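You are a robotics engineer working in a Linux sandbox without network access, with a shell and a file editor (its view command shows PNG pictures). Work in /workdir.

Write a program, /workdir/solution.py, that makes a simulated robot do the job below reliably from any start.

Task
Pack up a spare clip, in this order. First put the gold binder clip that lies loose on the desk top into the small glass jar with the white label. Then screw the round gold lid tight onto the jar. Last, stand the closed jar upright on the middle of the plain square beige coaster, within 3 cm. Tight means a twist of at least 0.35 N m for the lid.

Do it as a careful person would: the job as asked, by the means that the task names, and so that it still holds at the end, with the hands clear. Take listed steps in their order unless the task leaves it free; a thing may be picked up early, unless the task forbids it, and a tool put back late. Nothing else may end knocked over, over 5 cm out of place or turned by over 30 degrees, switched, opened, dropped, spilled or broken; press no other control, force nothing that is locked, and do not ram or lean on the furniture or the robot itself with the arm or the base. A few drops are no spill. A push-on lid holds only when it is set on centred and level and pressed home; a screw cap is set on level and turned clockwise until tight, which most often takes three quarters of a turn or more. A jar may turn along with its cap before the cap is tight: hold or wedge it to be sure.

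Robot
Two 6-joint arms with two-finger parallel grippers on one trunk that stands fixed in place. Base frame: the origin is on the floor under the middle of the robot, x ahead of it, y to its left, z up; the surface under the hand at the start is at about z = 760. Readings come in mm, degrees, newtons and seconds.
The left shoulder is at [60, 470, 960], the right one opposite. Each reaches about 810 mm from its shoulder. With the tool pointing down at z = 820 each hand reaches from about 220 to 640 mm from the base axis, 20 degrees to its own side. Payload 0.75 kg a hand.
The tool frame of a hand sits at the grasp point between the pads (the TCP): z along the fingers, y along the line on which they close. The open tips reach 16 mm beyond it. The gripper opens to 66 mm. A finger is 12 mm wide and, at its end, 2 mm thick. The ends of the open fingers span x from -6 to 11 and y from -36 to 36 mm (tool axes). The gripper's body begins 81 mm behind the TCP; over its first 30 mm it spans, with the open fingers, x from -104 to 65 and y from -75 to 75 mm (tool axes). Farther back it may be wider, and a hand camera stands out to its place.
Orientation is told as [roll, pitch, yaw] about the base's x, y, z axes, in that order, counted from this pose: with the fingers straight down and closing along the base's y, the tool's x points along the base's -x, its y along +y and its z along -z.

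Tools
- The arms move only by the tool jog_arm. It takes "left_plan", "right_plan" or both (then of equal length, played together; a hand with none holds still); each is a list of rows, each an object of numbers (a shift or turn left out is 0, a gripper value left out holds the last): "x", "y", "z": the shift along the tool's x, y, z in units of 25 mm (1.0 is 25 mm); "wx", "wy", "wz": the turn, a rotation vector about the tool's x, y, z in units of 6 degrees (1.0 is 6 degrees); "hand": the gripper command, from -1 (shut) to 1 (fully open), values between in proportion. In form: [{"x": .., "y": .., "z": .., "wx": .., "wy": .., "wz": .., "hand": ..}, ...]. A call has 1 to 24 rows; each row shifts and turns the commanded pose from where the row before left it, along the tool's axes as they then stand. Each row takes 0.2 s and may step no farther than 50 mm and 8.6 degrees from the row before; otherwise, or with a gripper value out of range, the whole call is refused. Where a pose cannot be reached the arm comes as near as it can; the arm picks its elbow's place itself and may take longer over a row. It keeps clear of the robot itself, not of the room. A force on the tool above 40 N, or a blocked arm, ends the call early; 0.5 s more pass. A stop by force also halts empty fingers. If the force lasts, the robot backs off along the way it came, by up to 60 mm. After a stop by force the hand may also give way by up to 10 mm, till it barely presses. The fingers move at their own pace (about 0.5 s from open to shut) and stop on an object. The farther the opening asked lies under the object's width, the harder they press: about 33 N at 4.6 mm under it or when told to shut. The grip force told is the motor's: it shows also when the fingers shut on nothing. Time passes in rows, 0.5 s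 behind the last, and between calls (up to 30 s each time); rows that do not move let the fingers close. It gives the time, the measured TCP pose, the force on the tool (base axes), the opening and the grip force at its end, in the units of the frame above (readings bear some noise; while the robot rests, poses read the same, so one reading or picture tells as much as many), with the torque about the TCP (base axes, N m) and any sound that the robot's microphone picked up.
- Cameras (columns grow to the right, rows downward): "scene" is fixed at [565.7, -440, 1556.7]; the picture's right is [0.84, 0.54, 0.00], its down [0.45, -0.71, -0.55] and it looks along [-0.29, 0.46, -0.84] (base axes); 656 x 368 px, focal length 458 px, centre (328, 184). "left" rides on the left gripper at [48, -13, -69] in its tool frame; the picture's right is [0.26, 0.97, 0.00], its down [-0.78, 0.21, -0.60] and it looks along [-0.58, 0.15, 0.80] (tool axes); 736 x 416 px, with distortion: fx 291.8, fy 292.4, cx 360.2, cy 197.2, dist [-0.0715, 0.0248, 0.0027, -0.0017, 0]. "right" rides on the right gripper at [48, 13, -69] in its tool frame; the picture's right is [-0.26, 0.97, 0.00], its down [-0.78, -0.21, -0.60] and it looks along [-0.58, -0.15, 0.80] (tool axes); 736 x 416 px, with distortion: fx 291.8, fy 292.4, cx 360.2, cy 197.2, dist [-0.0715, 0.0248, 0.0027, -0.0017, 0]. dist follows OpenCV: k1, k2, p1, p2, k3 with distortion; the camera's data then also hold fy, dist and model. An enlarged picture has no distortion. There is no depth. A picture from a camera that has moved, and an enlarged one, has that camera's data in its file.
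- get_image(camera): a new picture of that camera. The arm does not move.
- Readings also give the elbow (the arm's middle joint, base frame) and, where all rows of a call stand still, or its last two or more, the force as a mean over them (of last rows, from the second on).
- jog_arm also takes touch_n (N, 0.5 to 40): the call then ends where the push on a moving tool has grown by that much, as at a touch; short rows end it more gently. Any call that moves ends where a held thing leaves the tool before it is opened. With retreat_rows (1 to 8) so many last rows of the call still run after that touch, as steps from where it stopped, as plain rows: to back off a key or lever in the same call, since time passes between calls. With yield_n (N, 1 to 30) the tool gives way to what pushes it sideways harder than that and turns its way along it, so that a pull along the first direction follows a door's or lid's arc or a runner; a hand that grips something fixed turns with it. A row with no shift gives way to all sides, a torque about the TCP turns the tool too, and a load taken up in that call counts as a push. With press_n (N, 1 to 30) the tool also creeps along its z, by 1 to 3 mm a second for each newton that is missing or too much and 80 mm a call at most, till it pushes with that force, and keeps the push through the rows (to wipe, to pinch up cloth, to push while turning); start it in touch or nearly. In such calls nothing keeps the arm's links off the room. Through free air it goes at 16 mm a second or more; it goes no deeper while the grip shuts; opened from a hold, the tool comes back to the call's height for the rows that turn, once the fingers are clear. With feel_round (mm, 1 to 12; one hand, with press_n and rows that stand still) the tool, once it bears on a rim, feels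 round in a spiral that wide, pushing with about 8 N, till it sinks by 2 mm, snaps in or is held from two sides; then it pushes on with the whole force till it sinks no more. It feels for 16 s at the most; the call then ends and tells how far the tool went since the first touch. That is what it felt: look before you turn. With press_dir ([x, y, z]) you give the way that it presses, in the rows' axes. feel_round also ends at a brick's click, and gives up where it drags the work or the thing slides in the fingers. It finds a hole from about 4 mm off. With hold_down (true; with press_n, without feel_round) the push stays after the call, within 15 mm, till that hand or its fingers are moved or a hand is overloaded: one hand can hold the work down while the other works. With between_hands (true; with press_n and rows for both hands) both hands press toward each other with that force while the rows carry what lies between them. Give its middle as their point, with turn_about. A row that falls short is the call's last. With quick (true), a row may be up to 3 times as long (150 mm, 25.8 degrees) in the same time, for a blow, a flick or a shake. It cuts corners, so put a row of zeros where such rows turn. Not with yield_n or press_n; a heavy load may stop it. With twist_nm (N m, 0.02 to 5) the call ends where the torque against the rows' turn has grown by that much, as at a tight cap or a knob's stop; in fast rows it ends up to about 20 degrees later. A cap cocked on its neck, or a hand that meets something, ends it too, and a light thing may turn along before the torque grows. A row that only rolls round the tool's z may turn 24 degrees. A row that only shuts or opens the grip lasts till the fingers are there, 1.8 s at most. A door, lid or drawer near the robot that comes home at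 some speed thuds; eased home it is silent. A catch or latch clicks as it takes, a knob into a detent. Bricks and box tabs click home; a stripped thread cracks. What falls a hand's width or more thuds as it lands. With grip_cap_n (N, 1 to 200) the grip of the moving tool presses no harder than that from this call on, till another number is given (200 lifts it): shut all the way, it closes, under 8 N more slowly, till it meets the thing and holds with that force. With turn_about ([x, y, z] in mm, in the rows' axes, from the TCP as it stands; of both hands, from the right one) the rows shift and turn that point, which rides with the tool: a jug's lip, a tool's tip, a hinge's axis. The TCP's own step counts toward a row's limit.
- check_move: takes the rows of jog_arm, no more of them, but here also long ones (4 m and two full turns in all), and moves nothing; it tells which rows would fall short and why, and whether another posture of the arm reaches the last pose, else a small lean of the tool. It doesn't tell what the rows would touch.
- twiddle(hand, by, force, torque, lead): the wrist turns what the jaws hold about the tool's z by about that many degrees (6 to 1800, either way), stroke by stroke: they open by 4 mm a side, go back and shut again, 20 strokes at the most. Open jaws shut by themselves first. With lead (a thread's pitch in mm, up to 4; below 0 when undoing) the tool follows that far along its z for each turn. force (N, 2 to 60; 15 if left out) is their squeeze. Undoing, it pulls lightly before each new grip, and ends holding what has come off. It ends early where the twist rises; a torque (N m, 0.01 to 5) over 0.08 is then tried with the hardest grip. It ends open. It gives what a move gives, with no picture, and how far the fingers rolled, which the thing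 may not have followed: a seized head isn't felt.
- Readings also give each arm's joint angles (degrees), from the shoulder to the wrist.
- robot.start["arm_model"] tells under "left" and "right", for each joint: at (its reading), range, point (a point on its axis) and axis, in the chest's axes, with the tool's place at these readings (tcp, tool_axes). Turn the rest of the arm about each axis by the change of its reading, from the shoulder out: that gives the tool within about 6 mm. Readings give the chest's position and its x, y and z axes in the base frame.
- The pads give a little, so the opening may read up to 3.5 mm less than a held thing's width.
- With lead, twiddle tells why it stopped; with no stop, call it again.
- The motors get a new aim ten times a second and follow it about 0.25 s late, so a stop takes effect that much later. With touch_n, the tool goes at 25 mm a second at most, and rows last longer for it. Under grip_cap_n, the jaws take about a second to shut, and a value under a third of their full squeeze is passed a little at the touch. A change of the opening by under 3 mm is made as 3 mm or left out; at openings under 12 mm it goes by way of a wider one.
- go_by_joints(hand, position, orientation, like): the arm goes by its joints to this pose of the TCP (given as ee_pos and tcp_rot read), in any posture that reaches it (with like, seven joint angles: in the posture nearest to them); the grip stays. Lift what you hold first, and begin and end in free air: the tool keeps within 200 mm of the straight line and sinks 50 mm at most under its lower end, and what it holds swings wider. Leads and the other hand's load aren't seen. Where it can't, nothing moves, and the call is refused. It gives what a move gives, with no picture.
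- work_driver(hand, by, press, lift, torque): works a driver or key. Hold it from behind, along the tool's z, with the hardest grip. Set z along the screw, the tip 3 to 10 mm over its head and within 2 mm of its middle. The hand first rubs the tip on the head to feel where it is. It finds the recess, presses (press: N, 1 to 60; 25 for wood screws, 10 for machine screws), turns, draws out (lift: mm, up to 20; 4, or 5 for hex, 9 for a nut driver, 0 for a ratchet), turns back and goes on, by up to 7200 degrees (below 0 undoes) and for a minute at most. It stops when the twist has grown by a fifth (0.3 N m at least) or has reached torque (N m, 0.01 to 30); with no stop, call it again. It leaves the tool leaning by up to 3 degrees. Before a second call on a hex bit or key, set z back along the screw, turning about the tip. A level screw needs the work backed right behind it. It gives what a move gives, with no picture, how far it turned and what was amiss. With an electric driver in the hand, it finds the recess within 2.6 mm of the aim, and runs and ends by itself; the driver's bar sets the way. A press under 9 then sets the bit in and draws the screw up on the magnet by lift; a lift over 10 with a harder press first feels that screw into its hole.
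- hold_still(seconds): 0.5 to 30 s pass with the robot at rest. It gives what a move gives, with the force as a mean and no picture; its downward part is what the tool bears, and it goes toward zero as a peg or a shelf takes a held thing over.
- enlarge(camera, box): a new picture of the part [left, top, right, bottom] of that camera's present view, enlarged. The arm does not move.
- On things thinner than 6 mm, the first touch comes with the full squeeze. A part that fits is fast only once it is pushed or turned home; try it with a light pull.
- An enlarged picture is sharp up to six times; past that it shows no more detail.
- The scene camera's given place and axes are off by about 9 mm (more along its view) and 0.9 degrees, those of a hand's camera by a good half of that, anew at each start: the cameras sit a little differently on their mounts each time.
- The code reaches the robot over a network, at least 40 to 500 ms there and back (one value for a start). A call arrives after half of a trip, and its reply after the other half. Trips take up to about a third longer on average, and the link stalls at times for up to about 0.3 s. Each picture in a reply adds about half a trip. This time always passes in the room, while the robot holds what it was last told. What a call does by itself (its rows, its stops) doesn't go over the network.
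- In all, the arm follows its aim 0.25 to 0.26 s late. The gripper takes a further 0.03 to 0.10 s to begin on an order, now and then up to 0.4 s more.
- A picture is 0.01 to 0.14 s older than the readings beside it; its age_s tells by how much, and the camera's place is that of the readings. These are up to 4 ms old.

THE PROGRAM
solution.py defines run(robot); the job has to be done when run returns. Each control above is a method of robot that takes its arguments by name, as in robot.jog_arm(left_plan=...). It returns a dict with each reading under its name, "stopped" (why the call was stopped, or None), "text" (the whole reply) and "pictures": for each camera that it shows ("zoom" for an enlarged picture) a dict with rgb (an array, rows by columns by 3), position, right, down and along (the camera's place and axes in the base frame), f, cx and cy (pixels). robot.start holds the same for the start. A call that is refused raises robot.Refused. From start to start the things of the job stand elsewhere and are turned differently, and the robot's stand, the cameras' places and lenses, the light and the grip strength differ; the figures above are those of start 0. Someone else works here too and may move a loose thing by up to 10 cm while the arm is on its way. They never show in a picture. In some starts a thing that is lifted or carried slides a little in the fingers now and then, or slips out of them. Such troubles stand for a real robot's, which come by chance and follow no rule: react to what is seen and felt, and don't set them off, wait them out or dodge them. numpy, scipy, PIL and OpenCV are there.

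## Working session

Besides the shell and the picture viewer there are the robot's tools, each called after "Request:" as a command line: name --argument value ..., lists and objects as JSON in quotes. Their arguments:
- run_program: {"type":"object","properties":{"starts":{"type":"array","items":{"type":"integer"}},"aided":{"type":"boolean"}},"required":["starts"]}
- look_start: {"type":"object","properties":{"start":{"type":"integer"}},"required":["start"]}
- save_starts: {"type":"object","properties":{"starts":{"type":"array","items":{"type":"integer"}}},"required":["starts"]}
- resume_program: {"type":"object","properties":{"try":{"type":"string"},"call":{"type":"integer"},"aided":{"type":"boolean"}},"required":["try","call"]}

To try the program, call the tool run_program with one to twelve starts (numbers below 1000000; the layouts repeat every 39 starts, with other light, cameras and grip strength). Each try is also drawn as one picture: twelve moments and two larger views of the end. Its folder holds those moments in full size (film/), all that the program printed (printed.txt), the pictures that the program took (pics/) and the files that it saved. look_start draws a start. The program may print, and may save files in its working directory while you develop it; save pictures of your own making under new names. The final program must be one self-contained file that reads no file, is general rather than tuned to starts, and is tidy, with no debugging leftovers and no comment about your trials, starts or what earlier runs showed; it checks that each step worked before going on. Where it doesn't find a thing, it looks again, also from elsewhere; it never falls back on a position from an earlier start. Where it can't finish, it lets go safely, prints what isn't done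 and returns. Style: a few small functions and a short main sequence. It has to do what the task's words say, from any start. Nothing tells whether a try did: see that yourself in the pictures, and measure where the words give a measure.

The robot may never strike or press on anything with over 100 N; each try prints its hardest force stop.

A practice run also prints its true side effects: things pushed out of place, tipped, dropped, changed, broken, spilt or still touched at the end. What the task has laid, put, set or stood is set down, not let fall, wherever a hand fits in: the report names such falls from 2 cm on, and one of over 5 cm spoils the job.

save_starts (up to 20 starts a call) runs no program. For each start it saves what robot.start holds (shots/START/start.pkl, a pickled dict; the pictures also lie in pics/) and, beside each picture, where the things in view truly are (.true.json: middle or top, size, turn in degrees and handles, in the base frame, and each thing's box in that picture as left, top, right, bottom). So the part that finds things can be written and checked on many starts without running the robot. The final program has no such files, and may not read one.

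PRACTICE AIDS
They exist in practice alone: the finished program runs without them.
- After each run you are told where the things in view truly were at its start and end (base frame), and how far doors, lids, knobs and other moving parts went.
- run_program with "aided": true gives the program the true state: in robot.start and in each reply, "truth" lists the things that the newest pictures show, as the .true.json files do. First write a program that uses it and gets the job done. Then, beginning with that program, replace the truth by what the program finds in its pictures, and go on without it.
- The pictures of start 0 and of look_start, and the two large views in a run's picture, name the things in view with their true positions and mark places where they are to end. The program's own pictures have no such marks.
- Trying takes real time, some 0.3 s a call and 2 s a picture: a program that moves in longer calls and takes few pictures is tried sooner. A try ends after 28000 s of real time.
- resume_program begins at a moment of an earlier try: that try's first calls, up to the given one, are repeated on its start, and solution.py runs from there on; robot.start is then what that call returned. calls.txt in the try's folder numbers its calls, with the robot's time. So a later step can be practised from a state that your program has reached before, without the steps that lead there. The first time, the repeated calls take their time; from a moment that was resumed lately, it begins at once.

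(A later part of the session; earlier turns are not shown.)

```bash
cd /workdir && wc -l dev/main.py && sed -n 1,420p dev/main.py
```

```text
886 dev/main.py
"""Put the binder clip into the jar, screw the lid on and stand the jar on the coaster.

Lengths are in mm, angles in degrees, places in the base frame.
"""
from collections import namedtuple

import cv2
import numpy as np
from scipy import ndimage
from scipy.optimize import least_squares
from scipy.spatial.transform import Rotation

DESK, DESK_FRONT, DESK_BACK = 760.0, 215.0, 660.0
WORK_SPOT = np.array([350.0, 40.0, DESK])
CLEAR_HEIGHT = 900.0
UP = np.array([0.0, 0.0, 1.0])
TOOL_DOWN = np.diag([-1.0, 1.0, -1.0])

# The things. Heights on the jar are counted from its gold ring, which lies at the foot of its neck.
RING_HEIGHT, RING_RADIUS, RIM, JAR_WIDTH = 73.5, 21.9, 14.5, 56.0
LID_HEIGHT, LID_RADIUS, LID_SEAT = 14.7, 23.4, 4.0
CLIP_WIDTH = 25.0
COASTER_SIDE, COASTER_HEIGHT = 90.0, 4.0
TWIST_WANTED, TWIST_ENOUGH = 0.52, 0.42

# The arms; points are in tool axes.
FULL_OPENING = 66.0
PINCH = np.array([2.0, 0.0, 16.0])
TIP_CORNER = np.array([9.3, 0.0, 16.0])
WRIST = np.array([0.0, 0.0, -200.0])
WRIST_REACH = 580.0
HAND_CORNERS = np.array([PINCH] + [[x, y, -81.0] for x in (-104, 65) for y in (-75, 75)])

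RNG = np.random.default_rng(0)


class Trouble(Exception):
    """A step did not work."""


def require(condition, otherwise):
    if not condition:
        raise Trouble(otherwise)


# ---------------------------------------------------------------- geometry

def unit(vector):
    return vector / np.linalg.norm(vector, axis=-1, keepdims=True)


def turn(degrees):
    """Rotation matrix (or matrices) of a rotation vector given in degrees."""
    return Rotation.from_rotvec(np.radians(degrees)).as_matrix()


def turn_vector(matrix):
    return np.degrees(Rotation.from_matrix(matrix).as_rotvec())


def tilt_onto(start, goal):
    """The smallest rotation that takes one direction to another."""
    return Rotation.align_vectors([goal], [start])[0].as_matrix()


def heading(vector):
    return np.degrees(np.arctan2(vector[1], vector[0]))


def level(yaw):
    return turn(UP * yaw)[:, 0]


def fingers_down(yaw):
    return turn(UP * yaw) @ TOOL_DOWN


def apart(one, other):
    """Distance as seen from above."""
    return np.linalg.norm(one[..., :2] - other[..., :2], axis=-1)


def at_height(place, z):
    return np.array([place[0], place[1], z], float)


def circle(radius, z=0.0, count=48):
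    phi = np.linspace(0, 2 * np.pi, count, endpoint=False)
    return np.column_stack([radius * np.cos(phi), radius * np.sin(phi), np.full(count, z)])


def prism(profile, width):
    return np.array([[x, side * width / 2, z] for x, z in profile for side in (-1, 1)])


LID_SHAPE = np.vstack([circle(LID_RADIUS), circle(LID_RADIUS, LID_HEIGHT - 1), circle(LID_RADIUS - 1, LID_HEIGHT)])
# The clip's body is a wedge; its origin lies on the desk under the wedge, and its wire handles point along x.
CLIP_SHAPE = prism([(-8, 7.2), (-8, 8.8), (6, 15.6), (6, 0.4)], CLIP_WIDTH)
HANDLES_SHAPE = prism([(9, 0), (9, 16), (22, 16), (22, 0)], 14)
CLIP_BOX = prism([(-8, 0), (-8, 16), (22, 16), (22, 0)], CLIP_WIDTH)


# ---------------------------------------------------------------- pictures

def ramp(values, low, high):
    return np.clip((values - low) / (high - low), 0, 1).astype(np.float32)


def blur(image, sigma):
    return cv2.GaussianBlur(image.astype(np.float32), (0, 0), sigma)


class View:
    """An undistorted picture with the place and axes of its camera."""

    def __init__(self, picture):
        self.rgb = picture["rgb"]
        self.place = np.array(picture["position"], float)
        self.axes = np.column_stack([picture[key] for key in ("right", "down", "along")])
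        self.focal = picture["f"]
        self.centre = np.array([picture["cx"], picture["cy"]]) - 0.5

    def pixel(self, points):
        local = (points - self.place) @ self.axes
        return self.centre + self.focal * local[..., :2] / np.maximum(local[..., 2:], 1.0)

    def scale(self, point):
        """Pixels per mm at that point."""
        return self.focal / max((point - self.place) @ self.axes[:, 2], 1.0)

    def sight_axes(self, point):
        """Two directions across the line of sight to a point, and the one along it."""
        return tilt_onto(self.axes[:, 2], point - self.place) @ self.axes

    def outline(self, points, margin=0.0):
        """Mask of a convex solid, widened by so many mm."""
        mask = np.zeros(self.rgb.shape[:2], np.uint8)
        corners = np.clip(self.pixel(points) * 16, -1e5, 1e5).astype(np.int32)
        cv2.fillConvexPoly(mask, cv2.convexHull(corners), 1, shift=4)
        return cv2.distanceTransform(1 - mask, cv2.DIST_L2, 3) <= margin * self.scale(points[0])

    def flattened(self, image, corner, size, yaw=0.0):
        """An image of this view laid onto a level square, at one pixel a mm; its columns run along the yaw."""
        lens = np.array([[self.focal, 0, self.centre[0]], [0, self.focal, self.centre[1]], [0, 0, 1]])
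        warp = lens @ self.axes.T @ np.column_stack([level(yaw), level(yaw + 90), corner - self.place])
        return cv2.warpPerspective(image, warp, (size, size), flags=cv2.INTER_LINEAR | cv2.WARP_INVERSE_MAP,
                                   borderMode=cv2.BORDER_REPLICATE)

    def light(self):
        return np.log(blur(self.rgb.mean(axis=2), 0.8) + 5)

    def colours(self, faint=0.25, full=0.55):
        """Two maps from 0 to 1: gold (warmer than the desk but not red, or mirroring a lamp) and black (the robot)."""
        rgb = blur(self.rgb, 0.8)
        (red, green, blue), light = np.moveaxis(rgb, 2, 0), rgb.mean(axis=2)
        lit = light > 0.5 * np.percentile(light, 80)
        usual = np.median(light[lit])
        warmth = np.log((red + 0.05 * usual) / (blue + 0.05 * usual))
        yellowish = ramp((green - blue) / np.maximum(red - blue, 1), 0.15, 0.28)
        coloured = ramp(warmth - np.median(warmth[lit]), faint, full) * yellowish
        glinting = ramp(light / usual, 1.35, 1.55) * ramp(red, 205, 225)
        return np.maximum(coloured, glinting), ramp(rgb.max(axis=2) / usual, 0.3, 0.18)


# ---------------------------------------------------------------- finding things roughly

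def band(inner, outer):
    radius = np.hypot(*np.mgrid[-40:41, -40:41])
    inside = (inner <= radius) & (radius <= outer)
    return inside / inside.sum()


def gold_pattern(kernel, faint, full):
    """A scorer for gold that is spread round a point like the kernel."""
    def scores(view, middle, radius):
        corner = middle - [radius, radius, 0]
        plan = view.flattened(view.colours(faint, full)[0], corner, 2 * radius)
        yield cv2.filter2D(plan, -1, kernel), corner, 0.0
    return scores


def square_pattern(bare):
    """A scorer for a light square of the coaster's size: plain and whole if bare, else with one side hidden."""
    def scores(view, middle, radius):
        light = view.light()
        for yaw in range(0, 90, 4):
            corner = middle - radius * (level(yaw) + level(yaw + 90))
            plan, sides, marks = view.flattened(light, corner, 2 * radius, yaw), [], 0
            for axis in (0, 1):
                step = np.roll(plan, -2, axis) - np.roll(plan, 2, axis)
                edge = ndimage.uniform_filter1d(np.clip(step / 0.08, -1, 1), 75, 1 - axis)
                for way in (1, -1):
                    near = ndimage.maximum_filter1d(way * edge, 9, axis) + 0.3 * way * edge
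                    sides.append(np.roll(near / 1.3, way * int(COASTER_SIDE / 2), axis))
                marks += cv2.blur(ramp(np.abs(step), 0.06, 0.2), (66, 66))
            sides = np.sort(sides, axis=0)
            yield (sides[0] - 6 * marks if bare else 0.2 * sides[0] + 0.8 * sides[1]), corner, yaw
    return scores


Thing = namedtuple("Thing", "name height pattern least")
CLIP = Thing("clip", 8.0, gold_pattern(band(0, 7) - 2.5 * band(20, 26), 0.4, 1.1), 0.5)
LID = Thing("lid", 11.0, gold_pattern(band(0, 19) - 2 * band(34, 40), 0.9, 1.7), 0.5)
OPEN_JAR = Thing("jar", RING_HEIGHT, gold_pattern(band(20, 24) - 0.7 * (band(26, 29) + band(14, 17)), 0.15, 0.7), 0.3)
CLOSED_JAR = LID._replace(name="closed jar", height=RING_HEIGHT + LID_SEAT + LID.height)
COASTER = Thing("coaster", COASTER_HEIGHT, square_pattern(bare=True), 0.45)
COVERED_COASTER = COASTER._replace(pattern=square_pattern(bare=False))


def scan(view, thing, around, radius):
    """Score and place of the best match for a thing within so many mm of a point."""
    found = [(0.0, around)]
    for scores, corner, yaw in thing.pattern(view, at_height(around, DESK + thing.height), radius + 50):
        peaks = (scores == cv2.dilate(scores, np.ones((25, 25)))) & (scores > 0.1)
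        for row, column in np.argwhere(peaks):
            place = corner + column * level(yaw) + row * level(yaw + 90)
            pixel = view.pixel(place)
            in_view = np.all(pixel > 8) and np.all(pixel < np.array(view.rgb.shape[1::-1]) - 8)
            if in_view and DESK_FRONT - 20 < place[0] < DESK_BACK and apart(place, around) < radius:
                found.append((float(scores[row, column]), place))
    return max(found, key=lambda match: match[0])


# ---------------------------------------------------------------- measuring things closely

def climb(score, spread, rounds, count):
    """The offsets near zero with the best score, by a random search that narrows in."""
    mean, scatter = np.zeros(len(spread)), np.diag(np.square(spread, dtype=float))
    for _ in range(rounds):
        tries = RNG.multivariate_normal(mean, scatter, count)
        best = tries[np.argsort(-score(tries))[:count // 6]]
        scatter = 0.3 * scatter + 0.7 * (best - mean).T @ (best - mean) / len(best)
        mean = best.mean(axis=0)
    return mean


def ring_scores(view, gold, centres, axes):
    """How much of a thin gold band shows where the jar's ring would lie, for each pose."""
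    spokes = circle(1.0) @ np.swapaxes(axes, -1, -2)
    points = centres[:, None] + RING_RADIUS * spokes
    across = unit(np.cross(np.cross(axes[..., None, :, 2], spokes), points - view.place))
    across *= np.sign((across * spokes).sum(axis=-1, keepdims=True))
    pixels = (np.moveaxis(view.pixel(points + step * across), -1, 0)[::-1] for step in (-2.2, -0.8, 0.8, 2.2))
    inside, inner, outer, outside = (ndimage.map_coordinates(gold, at, order=1) for at in pixels)
    return (np.minimum(inner, outer) - 0.7 * outside - 0.3 * inside).clip(0).mean(axis=1)


def fit_ring(view, guess, reach, tilt, hidden=None):
    """Centre, axis and score of the jar's ring within so many mm of a guess, leaning by about the tilt at most."""
    gold = view.colours(full=1.0)[0]
    if hidden is not None:
        gold[view.outline(hidden, 1)] = 0
    sight, scale = view.sight_axes(guess), view.scale(guess)
    steps = np.arange(-reach, reach + 0.1, 1.2)
    depths = np.linspace(-1, 1, 5) * min(reach, 14)
    grid = guess + np.stack(np.meshgrid(steps, steps, depths), -1).reshape(-1, 3) @ sight.T
    centre = grid[np.argmax(ring_scores(view, blur(gold, 0.6 * scale), grid, np.eye(3)))]
    sharp = blur(gold, 0.35 * scale)

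    def pose(offsets):
        return centre + offsets[:, :3] @ sight.T, turn(offsets[:, 3:])

    found = climb(lambda tries: ring_scores(view, sharp, *pose(tries)), [1, 1, min(reach / 3, 4), tilt, tilt, 0], 24, 300)
    centres, axes = pose(found[None])
    return centres[0], axes[0][:, 2], ring_scores(view, gold, centres, axes)[0]


def gold_cover(view):
    """A function that sums, inside a convex solid's outline, +1 for gold, 0 for black and -1 for the rest."""
    gold, black = view.colours()
    running = np.cumsum(2 * gold - 1 + black * (1 - gold), axis=1, dtype=float)
    height, width = gold.shape

    def cover(points):
        hull = cv2.convexHull(view.pixel(points).astype(np.float32))[:, 0]
        hull = np.roll(hull, -np.argmin(hull[:, 1]), axis=0)
        low = np.argmax(hull[:, 1])
        rows = np.arange(max(np.ceil(hull[0, 1]), 0), min(hull[low, 1], height - 1))
        ends = []
        for side in (hull[:low + 1], np.vstack([hull[:1], hull[:low - 1:-1]])):
            columns = np.clip(np.interp(rows, side[:, 1], side[:, 0]) - 0.5, 0, width - 1)
            ends.append(ndimage.map_coordinates(running, [rows, columns], order=1))
        return np.sum(ends[0] - ends[1])

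    return cover


def fit_solid(view, shape, place, axes, spread):
    """Place, axes and match (1 is perfect) of a gold solid near a guess.

    The spread tells how far off the guess may be: across and along the line of sight, and about the solid's axes.
    """
    cover, sight, middle = gold_cover(view), view.sight_axes(place), shape.mean(axis=0)

    def pose(offsets):
        turned = axes @ turn(offsets[3:])
        return place + sight @ offsets[:3] + (axes - turned) @ middle, turned

    def corners(offsets):
        origin, turned = pose(offsets)
        return origin + shape @ turned.T

    found = climb(lambda tries: np.array([cover(corners(one)) for one in tries]), spread, 20, 96)
    gold, black = view.colours()
    inside = view.outline(corners(found))
    around = view.outline(corners(found), 3) & ~inside
    share = gold[inside].sum() / max(np.maximum(1 - black, gold)[inside].sum(), 0.5 * inside.sum(), 1)
    return *pose(found), share - gold[around].sum() / max(around.sum(), 1)


def fit_clip(view, guess):
    """Place, axes and match of the clip lying near a guess; its wire handles tell which way it points."""
    light = view.light()
    wires = np.abs(light - blur(light, 1.5 * view.scale(guess))) > 0.12

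    def merit(fit):
        place, axes, match = fit
        handles = view.outline(place + HANDLES_SHAPE @ axes.T) & ~view.outline(place + CLIP_SHAPE @ axes.T, 2)
        return match + wires[handles].sum() / max(handles.sum(), 1)

    return max((fit_solid(view, CLIP_SHAPE, guess, turn(UP * yaw), [5, 5, 4, 0, 0, 25]) for yaw in range(0, 360, 60)),
               key=merit)


def tip_corners(view, opening):
    """For each finger: where its tip's sharp corner belongs, and the pixel at which it shows."""
    light = blur(view.rgb.max(axis=2), 1.0)
    dark = ndimage.binary_opening(light < 0.4 * np.percentile(light, 70), np.ones((3, 3)))
    pixels = np.argwhere(dark)[:, ::-1]
    corners, shown = [], []
    for side in (-1, 1):
        corner = view.tcp + view.tool @ (TIP_CORNER + [0, side * opening / 2, 0])
        expected = view.pixel(corner)
        outward = view.pixel(corner + view.tool @ [1, -0.7 * side, 0]) - expected
        near = pixels[np.linalg.norm(pixels - expected, axis=1) < 15 * view.scale(corner)]
        require(len(near), "the fingertips do not show")
        corners.append(corner)
        shown.append(near[np.argmax(near @ outward)])
    return np.array(corners), np.array(shown)


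# ---------------------------------------------------------------- hands

def clear_height(axes):
    """How high a tool with these axes has to be for the whole hand to pass over everything."""
    return CLEAR_HEIGHT - (HAND_CORNERS @ axes[2]).min()


class Hand:
    """One arm with its camera.

    Its readings tell shifts well, but the tool leans by some degrees; `leans` makes up for that, for each posture.
    Its joints stick until their aim is some way ahead; `play` keeps track of how far ahead each aim is.
    """

    def __init__(self, robot, side):
        self.robot, self.side, self.reading = robot, side, robot.start
        self.model = robot.start["arm_model"][side]
        self.chest = np.array(robot.start["chest position"])
        self.shoulder = self.chest + self.model["point"][1]
        self.outer = np.sign(self.shoulder[1])
        self.rest = np.array([260.0, self.outer * 340, 980.0])
        self.leans, self.posture, self.play = {"down": np.eye(3)}, "down", np.zeros(6)
        self.taken_from = None
        self.camera = View(robot.start["pictures"][side])
        tcp, tool = self.pose()
        self.mount, self.mount_axes = (self.camera.place - tcp) @ tool, tool.T @ self.camera.axes
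        self.mount_error = np.zeros(3)

    @property
    def lean(self):
        return self.leans.get(self.posture, self.leans["down"])

    def read(self, name):
        return np.array(self.reading[f"{self.side}_{name}"], float)

    def pose(self):
        tool = Rotation.from_euler("xyz", self.read("tcp_rot"), degrees=True).as_matrix() @ TOOL_DOWN
        return self.read("ee_pos"), self.lean @ tool

    def jacobian(self):
        """Shift (mm) and turn (rad) of the tool for a turn (rad) of each joint that moves."""
        rotation, offset, columns = np.eye(3), self.chest, []
        for joint in (0, 1, 3, 4, 5, 6):
            axis, point = unit(np.array(self.model["axis"][joint])), np.array(self.model["point"][joint])
            pivot = offset + rotation @ point
            columns.append([*np.cross(rotation @ axis, self.read("ee_pos") - pivot), *rotation @ axis])
            rotation = rotation @ turn(axis * (self.read("joint angles")[joint] - self.model["at"][joint]))
            offset = pivot - rotation @ point
        return np.array(columns).T

    def joint_turns(self, place, axes):
        """About how far (rad) each joint has to turn to reach a pose."""
        tcp, tool = self.pose()
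        weights = np.repeat([1.0, 200.0], 3)
        change = np.r_[place - tcp, np.radians(turn_vector(axes @ tool.T))]
        return np.linalg.lstsq(self.jacobian() * weights[:, None], change * weights, 0.01)[0]

    def half_play(self):
        """Half the dead band (rad) of each joint; the shoulder's grows with the load of a stretched arm."""
        tcp, tool = self.pose()
        return np.radians([0.12, 0.52 + apart(tcp + tool @ WRIST, self.shoulder) / 740, 0.45, 0.1, 0.15, 0.15])

    def jog(self, rows, **options):
        """Run rows; tells why they were stopped, if they were."""
        self.reading = self.robot.jog_arm(**{f"{self.side}_plan": rows}, **options)
        if self.reading["stopped"]:
            self.play = np.zeros(6)
        return self.reading["stopped"]

    def stride(self, place, axes, pace):
        """One straight pass to a pose, with the joints' play taken up at its start."""
        tcp, tool = start, start_axes = self.pose()
        spin, turns = turn_vector(axes @ tool.T), self.joint_turns(place, axes)
        play = np.where(np.abs(turns) > np.radians(0.12), np.sign(turns) * self.half_play(), self.play)
        extra = self.jacobian() @ (play - self.play)
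        count, rows = int(max(np.linalg.norm(place - tcp) / pace, np.linalg.norm(spin) / 5.5)) + 1, []
        for part in np.arange(1, count + 1) / count:
            point = start + (place - start) * part + extra[:3]
            frame = turn(np.degrees(extra[3:])) @ turn(spin * part) @ start_axes
```

```bash
cd /workdir && cat dev/harness.py dev/tr.sh dev/ed.py; cat dev/ik.py
```

```text
"""Runs dev/main.py with logging."""
import sys, time, pickle, functools, traceback, numpy as np
sys.path.insert(0,'/workdir/dev')
import main as M
np.set_printoptions(suppress=True,linewidth=250,precision=1)
F=None; depth=0; N=[0]; TR={}; PIC=[0]
def fmt(x):
    if isinstance(x,M.Thing): return x.name
    if isinstance(x,M.Hand): return x.side[0].upper()
    if isinstance(x,M.View): return f'v{getattr(x,"n","")}'
    if isinstance(x,M.Desk): return ''
    if isinstance(x,np.ndarray):
        if x.shape==(3,3): return 'R'+str(M.turn_vector(x if x[2,2]>0.5 else x@M.TOOL_DOWN))
        if x.shape==(3,) and abs(np.linalg.norm(x)-1)<1e-3: return 'n'+str(np.degrees(x[:2]))
        return str(x) if x.size<7 else '..'
    if isinstance(x,(float,np.floating)): return f'{x:.2f}'
    if isinstance(x,(tuple,list)): return '('+' '.join(map(fmt,x))+')'
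    if isinstance(x,dict): return '{'+' '.join(f'{fmt(a)}:{fmt(b)}' for a,b in x.items())+'}'
    return str(x)
def note(*a): print(' '*depth+' '.join(map(fmt,a)),file=F,flush=True)
def wrap(owner,name,enter=False,args=True):
    f=getattr(owner,name)
    @functools.wraps(f)
    def g(*a,**k):
        global depth
        if enter: note('>',name,*a); depth+=1
        try: r=f(*a,**k)
        except M.Trouble as t:
            if not getattr(t,'told',0): note('!!! TROUBLE',name,t); t.told=1
            raise
        finally:
            if enter: depth-=1
        if not enter: note(name,*([x for x in a if isinstance(x,(M.View,M.Thing,M.Hand))] if args else []),'->',r)
        elif r is not None: note('<',name,r)
        if name=='calibrate': note('mount',a[0].mount_error)
        if name=='survey':
            for t,l in a[0].leads.items(): note('leads',t,l)
        if name=='measure_ring': note('lean',a[0].lean)
        return r
    setattr(owner,name,g)
class Proxy:
    def __init__(s,robot): s._r=robot; s.start=robot.start; s.Refused=robot.Refused
    def __getattr__(s,name):
        def call(**k):
            r=getattr(s._r,name)(**k); N[0]+=1
            if 'time' in r:
                h='left' if 'left_plan' in k or k.get('hand')=='left' else 'right'; rows=k.get(h+'_plan',[])
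                o={a:b for a,b in k.items() if not a.endswith('plan')}
                if rows and 'hand' in rows[0]: o['hand']=rows[0]['hand']
                extra=[l[:150] for l in r['text'].split('\n') if not l.startswith(('left','right','chest','time','stopped:'))]
                note(f'#{N[0]}',r['time'],h[0],len(rows),o or '',*[np.array(r[h+x]) for x in('_ee_pos','_tcp_rot','_contact_force')],str(r[h+'_torque']),'w',str(r[h+'_width']),str(r[h+'_finger_force']),*extra)
            for t in r.get('truth') or []:
                if t['name'] in('binder clip','clip jar','lid','chipboard blank'):
                    v=(t['centre'],t['yaw'],t['tilt'])
                    if TR.get(t['name'])!=v: TR[t['name']]=v; note('TRUE',t['name'],str([int(x) for x in v[0]]),int(v[1]),v[2])
            return r
        return call
def install():
    look=M.Hand.look
    def look2(s,*a):
        v=look(s,*a); v.n=N[0]
        import cv2, os; os.makedirs('v',exist_ok=True); cv2.imwrite(f'v/{v.n:03d}.png',v.rgb[...,::-1]); pickle.dump({k:x for k,x in v.__dict__.items() if k!='rgb'}|{'args':a},open(f'v/{v.n:03d}.pkl','wb'))
        return v
    M.Hand.look=look2
    for n in 'scan fit_ring fit_solid fit_clip twist'.split(): wrap(M,n)
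    skip='run attempt require unit turn turn_vector tilt_onto heading level fingers_down apart at_height circle prism ramp blur band gold_pattern square_pattern climb ring_scores gold_cover tip_corners clear_height clip_grasp on_end scan fit_ring fit_solid fit_clip twist namedtuple least_squares'.split()
    for n,f in list(vars(M).items()):
        if type(f).__name__=='function' and n not in skip and f.__module__=='main': wrap(M,n,True)
    for n in 'calibrate take release put_back'.split(): wrap(M.Hand,n,True)
    for n in 'survey locate'.split(): wrap(M.Desk,n,True)
def run(robot):
    global F
    F=open('trace.txt','w'); install(); t=time.time()
    import shutil; shutil.copy('/workdir/dev/main.py','main_copy.py')
    try: M.run(Proxy(robot))
    except Exception: note(traceback.format_exc()); raise
    note('real',time.time()-t)
#!/bin/bash
# usage: tr.sh run [from-pattern] [lines] [c]   (c: with calls)
f=$(ls -d /workdir/runs/$1)/trace.txt
if [ -n "$4" ]; then cat $f; else grep -v '^ *#' $f; fi | grep -v '^ *scan' | grep -Ev '^ *(> (measure_ring|sight_held|release|put_back|locate)|< (measure_ring|sight_held))' | awk -v p="${2:-.}" '$0~p{f=1} f' | sed -E 's/([^ ]) +/\1 /g; s/\[ /[/g; s/\. /. /g' | cut -c1-190 | head -${3:-100}
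import re,sys
P='/workdir/dev/main.py'
class Ed:
    def __init__(s): s.t=open(P).read()
    def rep(s,a,b):
        assert s.t.count(a)==1,(s.t.count(a),a); s.t=s.t.replace(a,b)
    def fn(s,name,new):
        """replace a function or method (up to the next def/class/section at the same or lower indent)"""
        m=re.search(r'^( *)def '+name+r'\(',s.t,re.M); assert m,name
        ind=len(m.group(1)); e=re.compile(r'\n+(?=^ {0,%d}\S)'%ind,re.M).search(s.t,s.t.index(':\n',m.start()))
        end=e.start() if e else len(s.t.rstrip('\n'))
        if new.strip(): s.t=s.t[:m.start()]+new.strip('\n')+s.t[end:]
        else: s.t=s.t[:m.start()]+s.t[e.end():]
    def save(s): compile(s.t,P,'exec'); open(P,'w').write(s.t)
import sys; sys.path.insert(0,'/workdir/dev')
import pickle
from main import *
np.set_printoptions(suppress=True,linewidth=200,precision=0)
st=pickle.load(open('/workdir/shots/0/start.pkl','rb'))
def fk(side,q):
    m=st['arm_model'][side]; R=np.eye(3); o=np.array(st['chest position'])
    for j in (0,1,3,4,5,6):
        a=unit(np.array(m['axis'][j])); p=np.array(m['point'][j]); piv=o+R@p
        R=R@turn(a*(q[j]-m['at'][j])); o=piv-R@p
    return o+R@np.array(m['tcp']), R@np.array(m['tool_axes']).T
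def ik(side,p,R,q0):
    def f(x):
        P,A=fk(side,np.insert(x,2,0)); return np.r_[P-p,turn_vector(A@R.T)*3]
    r=least_squares(f,np.delete(q0,2)); return np.insert(r.x,2,0),np.abs(r.fun).max()
def path(side,poses):
    q=np.array(st[side+'_joint angles']); P,A=fk(side,q); Q=[]
    for p,R in poses:
        for t in np.linspace(0,1,9)[1:]:
            q,e=ik(side,P+(p-P)*t,turn(turn_vector(R@A.T)*t)@A,q); Q.append(q)
        P,A=p,R
    return q,e,np.min(Q,0),np.max(Q,0)
if __name__=='__main__':
    print(fk('left',st['left_joint angles']))
    sh=np.array([60,470,960.])
    for jar in([350,40],[300,-40],[450,60],[350,130],[500,100]):
        p=np.array(jar+[850.]); o=heading(p-sh)
        for rel in(-90,-120,-140,90,120):
            A=fingers_down(o+rel)@turn([0,50,0])
            print(jar,rel,A[:,2].round(1)*10,path('left',[(p+UP*60,fingers_down(o+rel/2)),(p-16*A[:,2],A)]))
    for clip in([260,60],[350,0],[450,50],[500,150]):
        p=np.array(clip+[765.]); o=heading(p-sh)
        for rel in(-90,-45,0,20,45,90):
            A=fingers_down(o+rel)@turn([0,-35,0])
            print(clip,rel,A[:,2].round(1)*10,path('left',[(p+UP*150,fingers_down(o+rel)),(p-16*A[:,2],A)]))
```

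```bash
cd /workdir && sed -n 420,886p dev/main.py
```

```text
            frame = turn(np.degrees(extra[3:])) @ turn(spin * part) @ start_axes
            step = np.r_[(point - tcp) @ self.lean.T @ tool / 25, turn_vector(tool.T @ frame) / 6]
            rows.append(dict(zip(("x", "y", "z", "wx", "wy", "wz"), step.tolist())))
            tcp, tool = point, frame
        for first in range(0, count, 23):
            stopped = self.jog(rows[first:first + 23] + [{}])
            require(not stopped, f"the {self.side} arm was stopped: {stopped}")
        self.play = np.clip(play + self.joint_turns(place, axes), -self.half_play(), self.half_play())

    def move(self, place, axes=None, within=15.0, pace=25.0):
        """Go straight to a pose, and correct until the tool is within so many mm of it."""
        axes = self.pose()[1] if axes is None else axes
        for _ in range(6):
            self.stride(place, axes, pace)
            tcp, tool = self.pose()
            miss = max(np.linalg.norm((place - tcp) * [1, 1, 0.6]), np.linalg.norm(turn_vector(axes @ tool.T)) - 0.5)
            if miss < within:
                return
        require(miss < within + 4, f"the {self.side} arm cannot reach {place.round()}")

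    def travel(self, place, axes, within=15.0, posture="down"):
        """Go to a pose above everything on the desk; wide turns go by way of a pose with the fingers down."""
        tcp, tool = self.pose()
        if tcp[2] < clear_height(tool) - 15:
            self.move(at_height(tcp, clear_height(tool)))
        if posture != self.posture or np.linalg.norm(turn_vector(axes @ tool.T)) > 100:
            yaw = self.outward((tcp + place) / 2)
            self.move(at_height(self.shoulder + 470 * level(yaw), CLEAR_HEIGHT + 60), fingers_down(yaw), within=25)
        self.posture = posture
        if place[2] < clear_height(axes) - 15:
            self.move(at_height(place, clear_height(axes)), axes)
        self.move(place, axes, within)

    def park(self):
        if np.linalg.norm(self.pose()[0] - self.rest) > 30:
            self.travel(self.rest, TOOL_DOWN, within=25)

    def grip(self, opening):
        self.jog([{"hand": 2 * opening / FULL_OPENING - 1}])
        return self.read("width")

    def outward(self, place):
        return heading(place - self.shoulder)

    def reaching(self, axes, places, offset=PINCH):
        """These tool axes, leaning outward as far as it takes to bring a point of the tool to each of the places."""
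        across = np.cross(level(self.outward(np.mean(places, axis=0))), UP)
        for tilt in range(46):
            leaning = turn(across * tilt) @ axes
            if np.linalg.norm(places + leaning @ (WRIST - offset) - self.shoulder, axis=-1).max() < WRIST_REACH:
                break
        return leaning

    def face(self, point, offset, within=15.0):
        """Travel until a point lies at that offset in the tool's axes, with the fingers about down."""
        axes = self.reaching(fingers_down(self.outward(point)), [point], np.array(offset))
        self.travel(point - axes @ offset, axes, within)

    def look(self, point, radius):
        """An enlarged picture of so many mm around a point, with the tool's pose at that moment."""
        tcp, tool = self.pose()
        self.camera.place, self.camera.axes = tcp + tool @ (self.mount + self.mount_error), tool @ self.mount_axes
        size = np.array(self.camera.rgb.shape[1::-1])
        half = size / 2 * np.clip(2 * radius * self.camera.scale(point) / size[1], 1 / 6, 1)
        middle = np.clip(self.camera.pixel(point), half, size - half)
        box = np.round(np.r_[middle - half, middle + half]).astype(int).tolist()
        view = View(self.robot.enlarge(camera=self.side, box=box)["pictures"]["zoom"])
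        read_tool = view.axes @ self.mount_axes.T
        view.tcp, view.tool = view.place - read_tool @ self.mount, self.lean @ read_tool
        view.place, view.axes = view.tcp + view.tool @ (self.mount + self.mount_error), view.tool @ self.mount_axes
        return view

    def calibrate(self):
        """Find where the camera sits on the hand, from the fingertips; only they stay dark over changing ground."""
        self.grip(FULL_OPENING)
        brightest = 0
        for x, y in ((300, 200), (360, 170), (330, 130)):
            self.travel(np.array([x, self.outer * y, CLEAR_HEIGHT + 20]), TOOL_DOWN)
            tcp, tool = self.pose()
            view = self.look(tcp + tool @ PINCH, 34)
            view.rgb = brightest = np.maximum(brightest, view.rgb)
        corners, shown = tip_corners(view, self.read("width"))
        fit = least_squares(lambda error: (view.pixel(corners - view.tool @ error) - shown).ravel(), np.zeros(3))
        self.mount_error = self.mount_error + fit.x

    def take(self, point, axes, widths):
        """Move the open fingers in until they would pinch at the point, shut them and check the width held."""
        place = point - axes @ PINCH
        self.move(place - 14 * axes[:, 2], axes, within=2, pace=12)
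        self.move(place, axes, within=2, pace=7)
        require(widths[0] < self.grip(0) < widths[1], f"the {self.side} hand missed its grip")
        self.taken_from = self.pose()

    def release(self):
        """Open the fingers and draw them clear."""
        self.taken_from = None
        self.grip(FULL_OPENING)
        tcp, tool = self.pose()
        if tcp[2] < CLEAR_HEIGHT - 20:
            self.move(tcp - 55 * tool[:, 2], pace=15)

    def put_back(self):
        """Set down what the hand still carries where it was taken, and let go."""
        if self.taken_from is not None and self.read("width") > 5:
            place, axes = self.taken_from
            if self.pose()[0][2] > place[2] + 50:
                self.travel(place + 25 * UP, axes)
            self.move(place + 25 * UP, axes, pace=15)
            self.move(place, axes, within=3, pace=8)
        self.release()


class Desk:
    """The two hands, where things were seen, and for each thing the places where it may be, likeliest first."""

    def __init__(self, robot):
        self.hands = self.left, self.right = Hand(robot, "left"), Hand(robot, "right")
        self.leads = {thing: [] for thing in (CLIP, LID, OPEN_JAR, CLOSED_JAR, COASTER)}
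        self.seen, self.jar = {}, OPEN_JAR

    def nearest(self, place):
        return min(self.hands, key=lambda hand: apart(place, hand.shoulder))

    def make_way_for(self, hand):
        (self.right if hand is self.left else self.left).park()

    def survey(self, x):
        """Look over the desk from three places at this distance from the robot."""
        views = []
        for hand, y in ((self.right, -170), (self.left, -10), (self.left, 150)):
            self.make_way_for(hand)
            hand.face(np.array([x, y, DESK]), [0, 0, 240], within=25)
            tcp, tool = hand.pose()
            for ahead in (60, 240):
                middle = tcp + tool @ [-ahead, 0, 240]
                views.append((hand.look(middle, 130), middle))
        for thing in self.leads:
            matches = sorted((scan(view, thing, middle, 240) for view, middle in views), key=lambda match: -match[0])
            self.leads[thing] = [place for score, place in matches[:4] if score > 0.7 * thing.least]

    def locate(self, thing, hand=None):
        """The place of a thing, as seen just now by a hand above it."""
        for lookout in (None, 240, 380, 300):
            if lookout:
                self.survey(lookout)
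            while self.leads[thing]:
                lead = self.leads[thing].pop(0)
                looker = hand or self.nearest(lead)
                self.make_way_for(looker)
                looker.face(lead, [-45, 0, 190 - thing.height / 2])
                score, place = scan(looker.look(lead, 100), thing, lead, 150)
                if score > thing.least:
                    self.seen[thing], self.leads[thing] = place, [place]
                    return place
        raise Trouble(f"the {thing.name} is not to be seen")

    def place(self, thing):
        return self.seen[thing] if thing in self.seen else self.locate(thing)


# ---------------------------------------------------------------- close looks

def measure_ring(hand, guess, reach, least):
    """The centre of the jar's ring, seen from where the hand is. The ring is level, so it tells the tool's lean."""
    view = hand.look(guess, RING_RADIUS + 8 + reach)
    centre, axis, score = fit_ring(view, guess, reach, tilt=4)
    require(score > least and axis[2] > 0.97, "the jar is not where it was")
    righting = tilt_onto(axis, UP)
    hand.leans[hand.posture] = righting @ hand.lean
    return view.tcp + righting @ (centre - view.tcp)


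def sight_ring(hand, ring, axes, posture="down"):
    """The centre of the jar's ring, from two looks from above with these tool axes."""
    away = unit(UP + level(heading(axes[:, 0] - axes[:, 2])) * (0.4 if posture == "down" else -0.4))
    hand.travel(ring + 85 * away, axes, 8, posture)
    ring = measure_ring(hand, ring, 24, 0.5)
    hand.move(ring + 56 * away, axes, within=3)
    return measure_ring(hand, ring, 8, 0.5)


def sight_jar(desk, hand):
    """The centre of the jar's ring, seen with the fingers down."""
    ring = desk.locate(OPEN_JAR, hand)
    return sight_ring(hand, ring, hand.reaching(fingers_down(hand.outward(ring)), [ring + 70 * UP]))


def sight_lid(hand, foot, axes, distances):
    """The middle of the lid's lower edge, from looks with these tool axes at these distances."""
    for distance in distances:
        hand.move(foot - axes @ [2, 0, distance], axes, within=distance / 14)
        spread = distance / 12
        foot, _, match = fit_solid(hand.look(foot, 30 + 2 * spread), LID_SHAPE, foot, np.eye(3), [spread] * 3 + [0] * 3)
        require(match > 0.7, "the lid is not where it was")
    return foot


def sight_held(hand, shape, place, axes, spread):
    """Place and axes, in the tool's frame, of a gold solid in the fingers, given where it should be."""
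    tcp, tool = hand.pose()
    view = hand.look(tcp + tool @ place, np.abs(shape).max() + 12)
    place, axes, match = fit_solid(view, shape, view.tcp + view.tool @ place, view.tool @ axes, spread)
    require(match > 0.6, "what the hand took is not in its fingers as it should be")
    return (place - view.tcp) @ view.tool, view.tool.T @ axes


def bring_to_mouth(hand, ring, gold, solid, held, tool, depth, posture="down"):
    """Bring a held thing to the middle of the jar's mouth, its lowest point so deep inside.

    `gold` and `solid` are the corners of its gold part and of all of it, `held` is its place and axes in the tool's
    frame. Gives the centre of the ring, and the thing's place in the tool's frame.
    """
    place, axes = held

    def goal(gap):
        corners = (place + solid @ axes.T) @ tool.T
        return at_height(ring - corners.mean(axis=0), ring[2] + RIM + gap - corners[:, 2].min())

    hand.travel(goal(26), tool, 3, posture)
    for gap, within in ((10, 1.5), (-depth, 2.0)):
        place, axes = sight_held(hand, gold, place, axes, [2, 2, 1, 0, 0, 0])
        view = hand.look(ring, 36)
        ring, _, score = fit_ring(view, ring, 5, 0, hidden=view.tcp + (place + gold @ axes.T) @ view.tool.T)
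        require(score > 0.12, "the jar is not where it was")
        hand.move(goal(gap), tool, within, pace=8)
    return ring, place


def clip_shows_in_jar(hand, ring, yaw):
    """Look straight down into the jar: a gold patch of the clip's size has to show on its bottom."""
    axes = fingers_down(yaw) @ turn([0, 50, 0])
    hand.move(ring + 140 * UP - axes @ (hand.mount + hand.mount_error), axes, within=4)
    view = hand.look(ring, 45)
    ring, _, score = fit_ring(view, ring, 20, 3)
    area = view.colours()[0][view.outline(ring + circle(RING_RADIUS - 4))].sum() / view.scale(ring - 62 * UP) ** 2
    return score > 0.4 and 100 < area < 650


# ---------------------------------------------------------------- the steps

def carry_jar(desk, hand, goal):
    """Take the jar by its top and stand it, carried low, with its foot at the goal."""
    top = desk.locate(desk.jar, hand)
    end = goal + UP * desk.jar.height
    axes = hand.reaching(fingers_down(hand.outward((top + end) / 2)), [top + 45 * UP, end + 45 * UP])
    if desk.jar is OPEN_JAR:
        point = sight_ring(hand, top, axes) + 4 * UP
    else:
        hand.travel(top - axes @ [0, 0, 80], axes)
        point = sight_lid(hand, top - LID.height * UP, axes, (85, 48)) + 2 * UP
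    hand.take(point, axes, (38, 50))
    tcp, tool = hand.pose()
    end_tcp = tcp + at_height(goal - point, goal[2] - DESK)
    hand.move(tcp + 26 * UP, within=5, pace=10)
    hand.move(end_tcp + 24 * UP, tool, within=4, pace=15)
    hand.move(end_tcp + 6 * UP, tool, within=2, pace=8)
    hand.stride(end_tcp - 4 * UP, tool, pace=4)
    desk.seen[desk.jar], desk.leads[desk.jar] = end, [end]
    hand.release()


def make_room(desk, reaches, others):
    """See to it that the jar stands within these reaches of the hands, and off the others: (place, distance)."""
    jar = desk.place(desk.jar)
    carrier = desk.nearest(jar)

    def margin(spots):
        return np.min([reach - apart(spots, hand.shoulder) for hand, reach in reaches.items()]
                      + [apart(spots, place) - room for place, room in others], axis=0)

    if margin(jar) < 0 or jar[0] < DESK_FRONT + 40:
        spots = np.mgrid[280:480:5, -200:200:5, DESK:DESK + 1].reshape(3, -1).T
        merit = np.minimum(np.minimum(margin(spots), 660 - apart(spots, carrier.shoulder)), 20)
        carry_jar(desk, carrier, spots[np.argmax(merit - 0.02 * apart(spots, WORK_SPOT))])


def sight_clip(desk, hand=None):
    """Place and axes of the clip, seen from well above."""
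    place = desk.locate(CLIP, hand) - CLIP.height * UP
    hand = hand or desk.nearest(place)
    hand.face(place, [-10, 0, 140], within=8)
    place, axes, match = fit_clip(hand.look(place, 40), place)
    require(match > 0.55, "the clip is not where it was")
    return place, axes


def clip_grasp(hand, place, axes):
    """Tool axes that close across the clip's width, pitched so that it can be stood on end afterwards."""
    outward = hand.outward(place)
    return fingers_down(outward + (heading(axes[:, 0]) - outward + 90) % 180 - 90) @ turn([0, -20, 0])


def pick_clip(desk, hand):
    """Take the clip by the two sides of its body; gives its place and axes in the tool's frame."""
    place, axes = sight_clip(desk, hand)
    hand.grip(46)
    tool = hand.reaching(clip_grasp(hand, place, axes), [place])
    hand.travel(place - 135 * tool[:, 2], tool)
    for distance in (85, 48):
        hand.move(place + 4 * UP - tool @ [2, 0, distance], tool, within=3)
        place, axes, match = fit_solid(hand.look(place, 32), CLIP_SHAPE, place, axes, [distance / 14] * 2 + [3, 0, 0, 5])
        require(match > 0.6, "the clip is not where it was")
        tool = hand.reaching(clip_grasp(hand, place, axes), [place])
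    pinch = place + axes @ [4, 0, 5 + 14 * abs(tool[2, 1])] - 2 * tool[:, 0]
    hand.take(pinch, tool, (CLIP_WIDTH - 4, CLIP_WIDTH + 3))
    tcp, tool = hand.pose()
    axes = tilt_onto(axes[:, 1], tool[:, 1] * np.sign(tool[:, 1] @ axes[:, 1])) @ axes
    hand.move(tcp + 20 * UP, pace=10)
    return sight_held(hand, CLIP_SHAPE, (place - tcp) @ tool, tool.T @ axes, [2, 2, 1, 0, 0, 0])


def on_end(axes, yaw):
    """Tool axes at about this yaw that stand the clip, held with these axes, on the end away from the hand."""
    tool = fingers_down(yaw) @ turn([0, 70, 0])
    return tilt_onto(tool @ axes[:, 0] * -np.sign(axes[0, 0]), -UP) @ tool


def put_clip_in_jar(desk):
    """The jar's mouth is too narrow for the clip to pass flat, so it goes in end first."""
    place, axes = sight_clip(desk)
    hand = min(desk.hands, key=lambda one: max(np.linalg.norm(place + clip_grasp(one, place, axes) @ (WRIST - PINCH)
                                                              - one.shoulder), WRIST_REACH - 15))
    grasp = hand.reaching(clip_grasp(hand, place, axes), [place])
    make_room(desk, {hand: 660}, [(place - 70 * grasp[:, 2], 110), (desk.place(LID), 70), (desk.place(COASTER), 95)])
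    ring = sight_jar(desk, hand)
    yaw = hand.outward(ring) - hand.outer * 135
    ring = sight_ring(hand, ring, on_end(grasp.T @ axes, yaw), "tipped")
    held = pick_clip(desk, hand)
    ring, _ = bring_to_mouth(hand, ring, CLIP_SHAPE, CLIP_BOX, held, on_end(held[1], yaw), 4, "tipped")
    hand.taken_from = None
    hand.grip(CLIP_WIDTH + 14)
    hand.move(hand.pose()[0] + 35 * UP, pace=12)
    hand.grip(FULL_OPENING)
    require(clip_shows_in_jar(hand, ring, yaw), "the clip does not show in the jar")


def hold_jar(hand, ring):
    """Grip the jar's body from the side, which leaves its top free for the other hand."""
    yaw = hand.outward(ring)
    ahead = level(yaw)
    axes = turn(np.cross(ahead, UP) * 70) @ fingers_down(yaw)
    hand.travel(ring - 90 * ahead + 60 * UP, axes, 5, "side")
    for back, down, reach in ((85, 5, 24), (52, 22, 12), (36, 26, 7)):
        hand.move(ring - back * ahead - down * UP, axes, within=2.5, pace=15)
        ring = measure_ring(hand, ring, reach, 0.25)
    hand.move(ring - 29 * UP - axes @ [2, 0, 8], axes, within=2, pace=8)
    require(abs(hand.grip(0) - JAR_WIDTH) < 4, "the hand missed the jar")


def seat_lid(desk, ring, lid):
    """Take the lid off the desk and set it over the jar's neck; gives the middle of its lower edge."""
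    hand = desk.left
    axes = hand.reaching(fingers_down(hand.outward(lid)), [lid, ring + 65 * UP])
    ring = sight_ring(hand, ring, axes)
    foot = lid - LID.height * UP
    hand.travel(foot - axes @ [2, 0, 135], axes)
    foot = sight_lid(hand, foot, axes, (135, 75, 42))
    hand.take(foot + 4 * UP, axes, (2 * LID_RADIUS - 3, 2 * LID_RADIUS + 2))
    tcp, tool = hand.pose()
    ring, place = bring_to_mouth(hand, ring, LID_SHAPE, LID_SHAPE, ((foot - tcp) @ tool, tool.T), tool, -3)
    for _ in range(3):
        start = hand.pose()[0]
        hand.jog([{}] * 8, press_n=5, feel_round=6, press_dir=(-UP @ hand.pose()[1]).tolist())
        tcp, tool = hand.pose()
        foot = tcp + tool @ place
        require(hand.read("width") > LID_RADIUS, "the lid slipped out of the fingers")
        if foot[2] - ring[2] < RIM - 4:
            hand.taken_from, desk.jar = None, CLOSED_JAR
            desk.leads[CLOSED_JAR] = [foot + LID.height * UP]
            return foot
        hand.move(start + 3 * UP, within=1.5, pace=8)
    raise Trouble("the lid does not go over the neck")


def twist(hand):
    """The clockwise torque of the wrist, as a mean at rest."""
    hand.jog([{}] * 4)
    return -hand.read("torque") @ hand.lean.T @ hand.pose()[1][:, 2]


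def screw_lid(hand, foot, yaw):
    """Turn the lid clockwise, stroke by stroke from this yaw, until it holds the wanted twist."""
    hand.grip(FULL_OPENING)
    axes = hand.reaching(fingers_down(yaw), [foot + 10 * UP])
    hand.move(hand.pose()[0] + 25 * UP, pace=12)
    foot = sight_lid(hand, foot, axes, (45,))
    hand.take(foot + 2 * UP, axes, (2 * LID_RADIUS - 3, 2 * LID_RADIUS + 2))
    hand.taken_from = None
    idle = []
    for _ in range(7):
        if hand.jog([{"wz": 1}] * 18, twist_nm=0.3):
            break
        idle.append(twist(hand))
        hand.grip(60)
        hand.jog([{"wz": -3}] * 6)
        require(abs(hand.grip(0) - 2 * LID_RADIUS) < 3, "the fingers lost the lid")
    else:
        raise Trouble("the lid turns without getting tight")
    friction, best = np.median(idle) if idle else 0.15, 0.0
    for _ in range(16):
        hand.jog([{"wz": 0.25}])
        best = max(best, twist(hand) - friction)
        if best > TWIST_WANTED:
            break
    require(best > TWIST_ENOUGH, f"the lid took a twist of only {best:.2f} N m")


def close_jar(desk):
    left, right = desk.hands
    make_room(desk, {left: 560, right: 660}, [(desk.place(LID), 105), (desk.place(COASTER), 95)])
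    lid = desk.locate(LID, left)
    ring = sight_jar(desk, right)
    hold_jar(right, ring)
    foot = seat_lid(desk, ring, lid)
    screw_lid(left, foot, right.outward(ring) - 50)
    left.release()
    left.park()
    right.release()


def stand_jar_on_coaster(desk):
    coaster = desk.place(COASTER)
    hand = desk.nearest(coaster)
    make_room(desk, {hand: 680}, [])
    carry_jar(desk, hand, desk.locate(COASTER, hand))
    top = desk.locate(CLOSED_JAR, hand)
    view = hand.look(top - 50 * UP, 110)
    foot, _, match = fit_solid(view, LID_SHAPE, top - LID.height * UP, np.eye(3), [4, 4, 6, 0, 0, 0])
    score, coaster = scan(view, COVERED_COASTER, foot, 60)
    require(match > 0.7 and foot[2] > DESK + 55, "the jar does not stand upright")
    require(score > COASTER.least and apart(foot, coaster) < 15, "the jar is not on the coaster's middle")


def prepare(desk):
    for hand in desk.hands:
        hand.calibrate()


def attempt(desk, step, refused):
    """Try a step a few times, letting go safely after each failure; tells whether it worked."""
    for _ in range(5):
        try:
            step(desk)
            return True
        except (Trouble, refused) as trouble:
            print(f"Retreating: {trouble}")
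            clear_hands(desk, refused)
            desk.seen.clear()
    return False


def clear_hands(desk, refused):
    for hand in desk.hands:
        for action in (hand.put_back, hand.release, hand.park):
            try:
                action()
            except (Trouble, refused) as trouble:
                print(f"While retreating: {trouble}")


def run(robot):
    desk = Desk(robot)
    steps = [prepare, put_clip_in_jar, close_jar, stand_jar_on_coaster]
    while steps and attempt(desk, steps[0], robot.Refused):
        steps.pop(0)
    clear_hands(desk, robot.Refused)
    print("Not done: " + ", ".join(step.__name__.replace("_", " ") for step in steps) if steps else "Done.")
```

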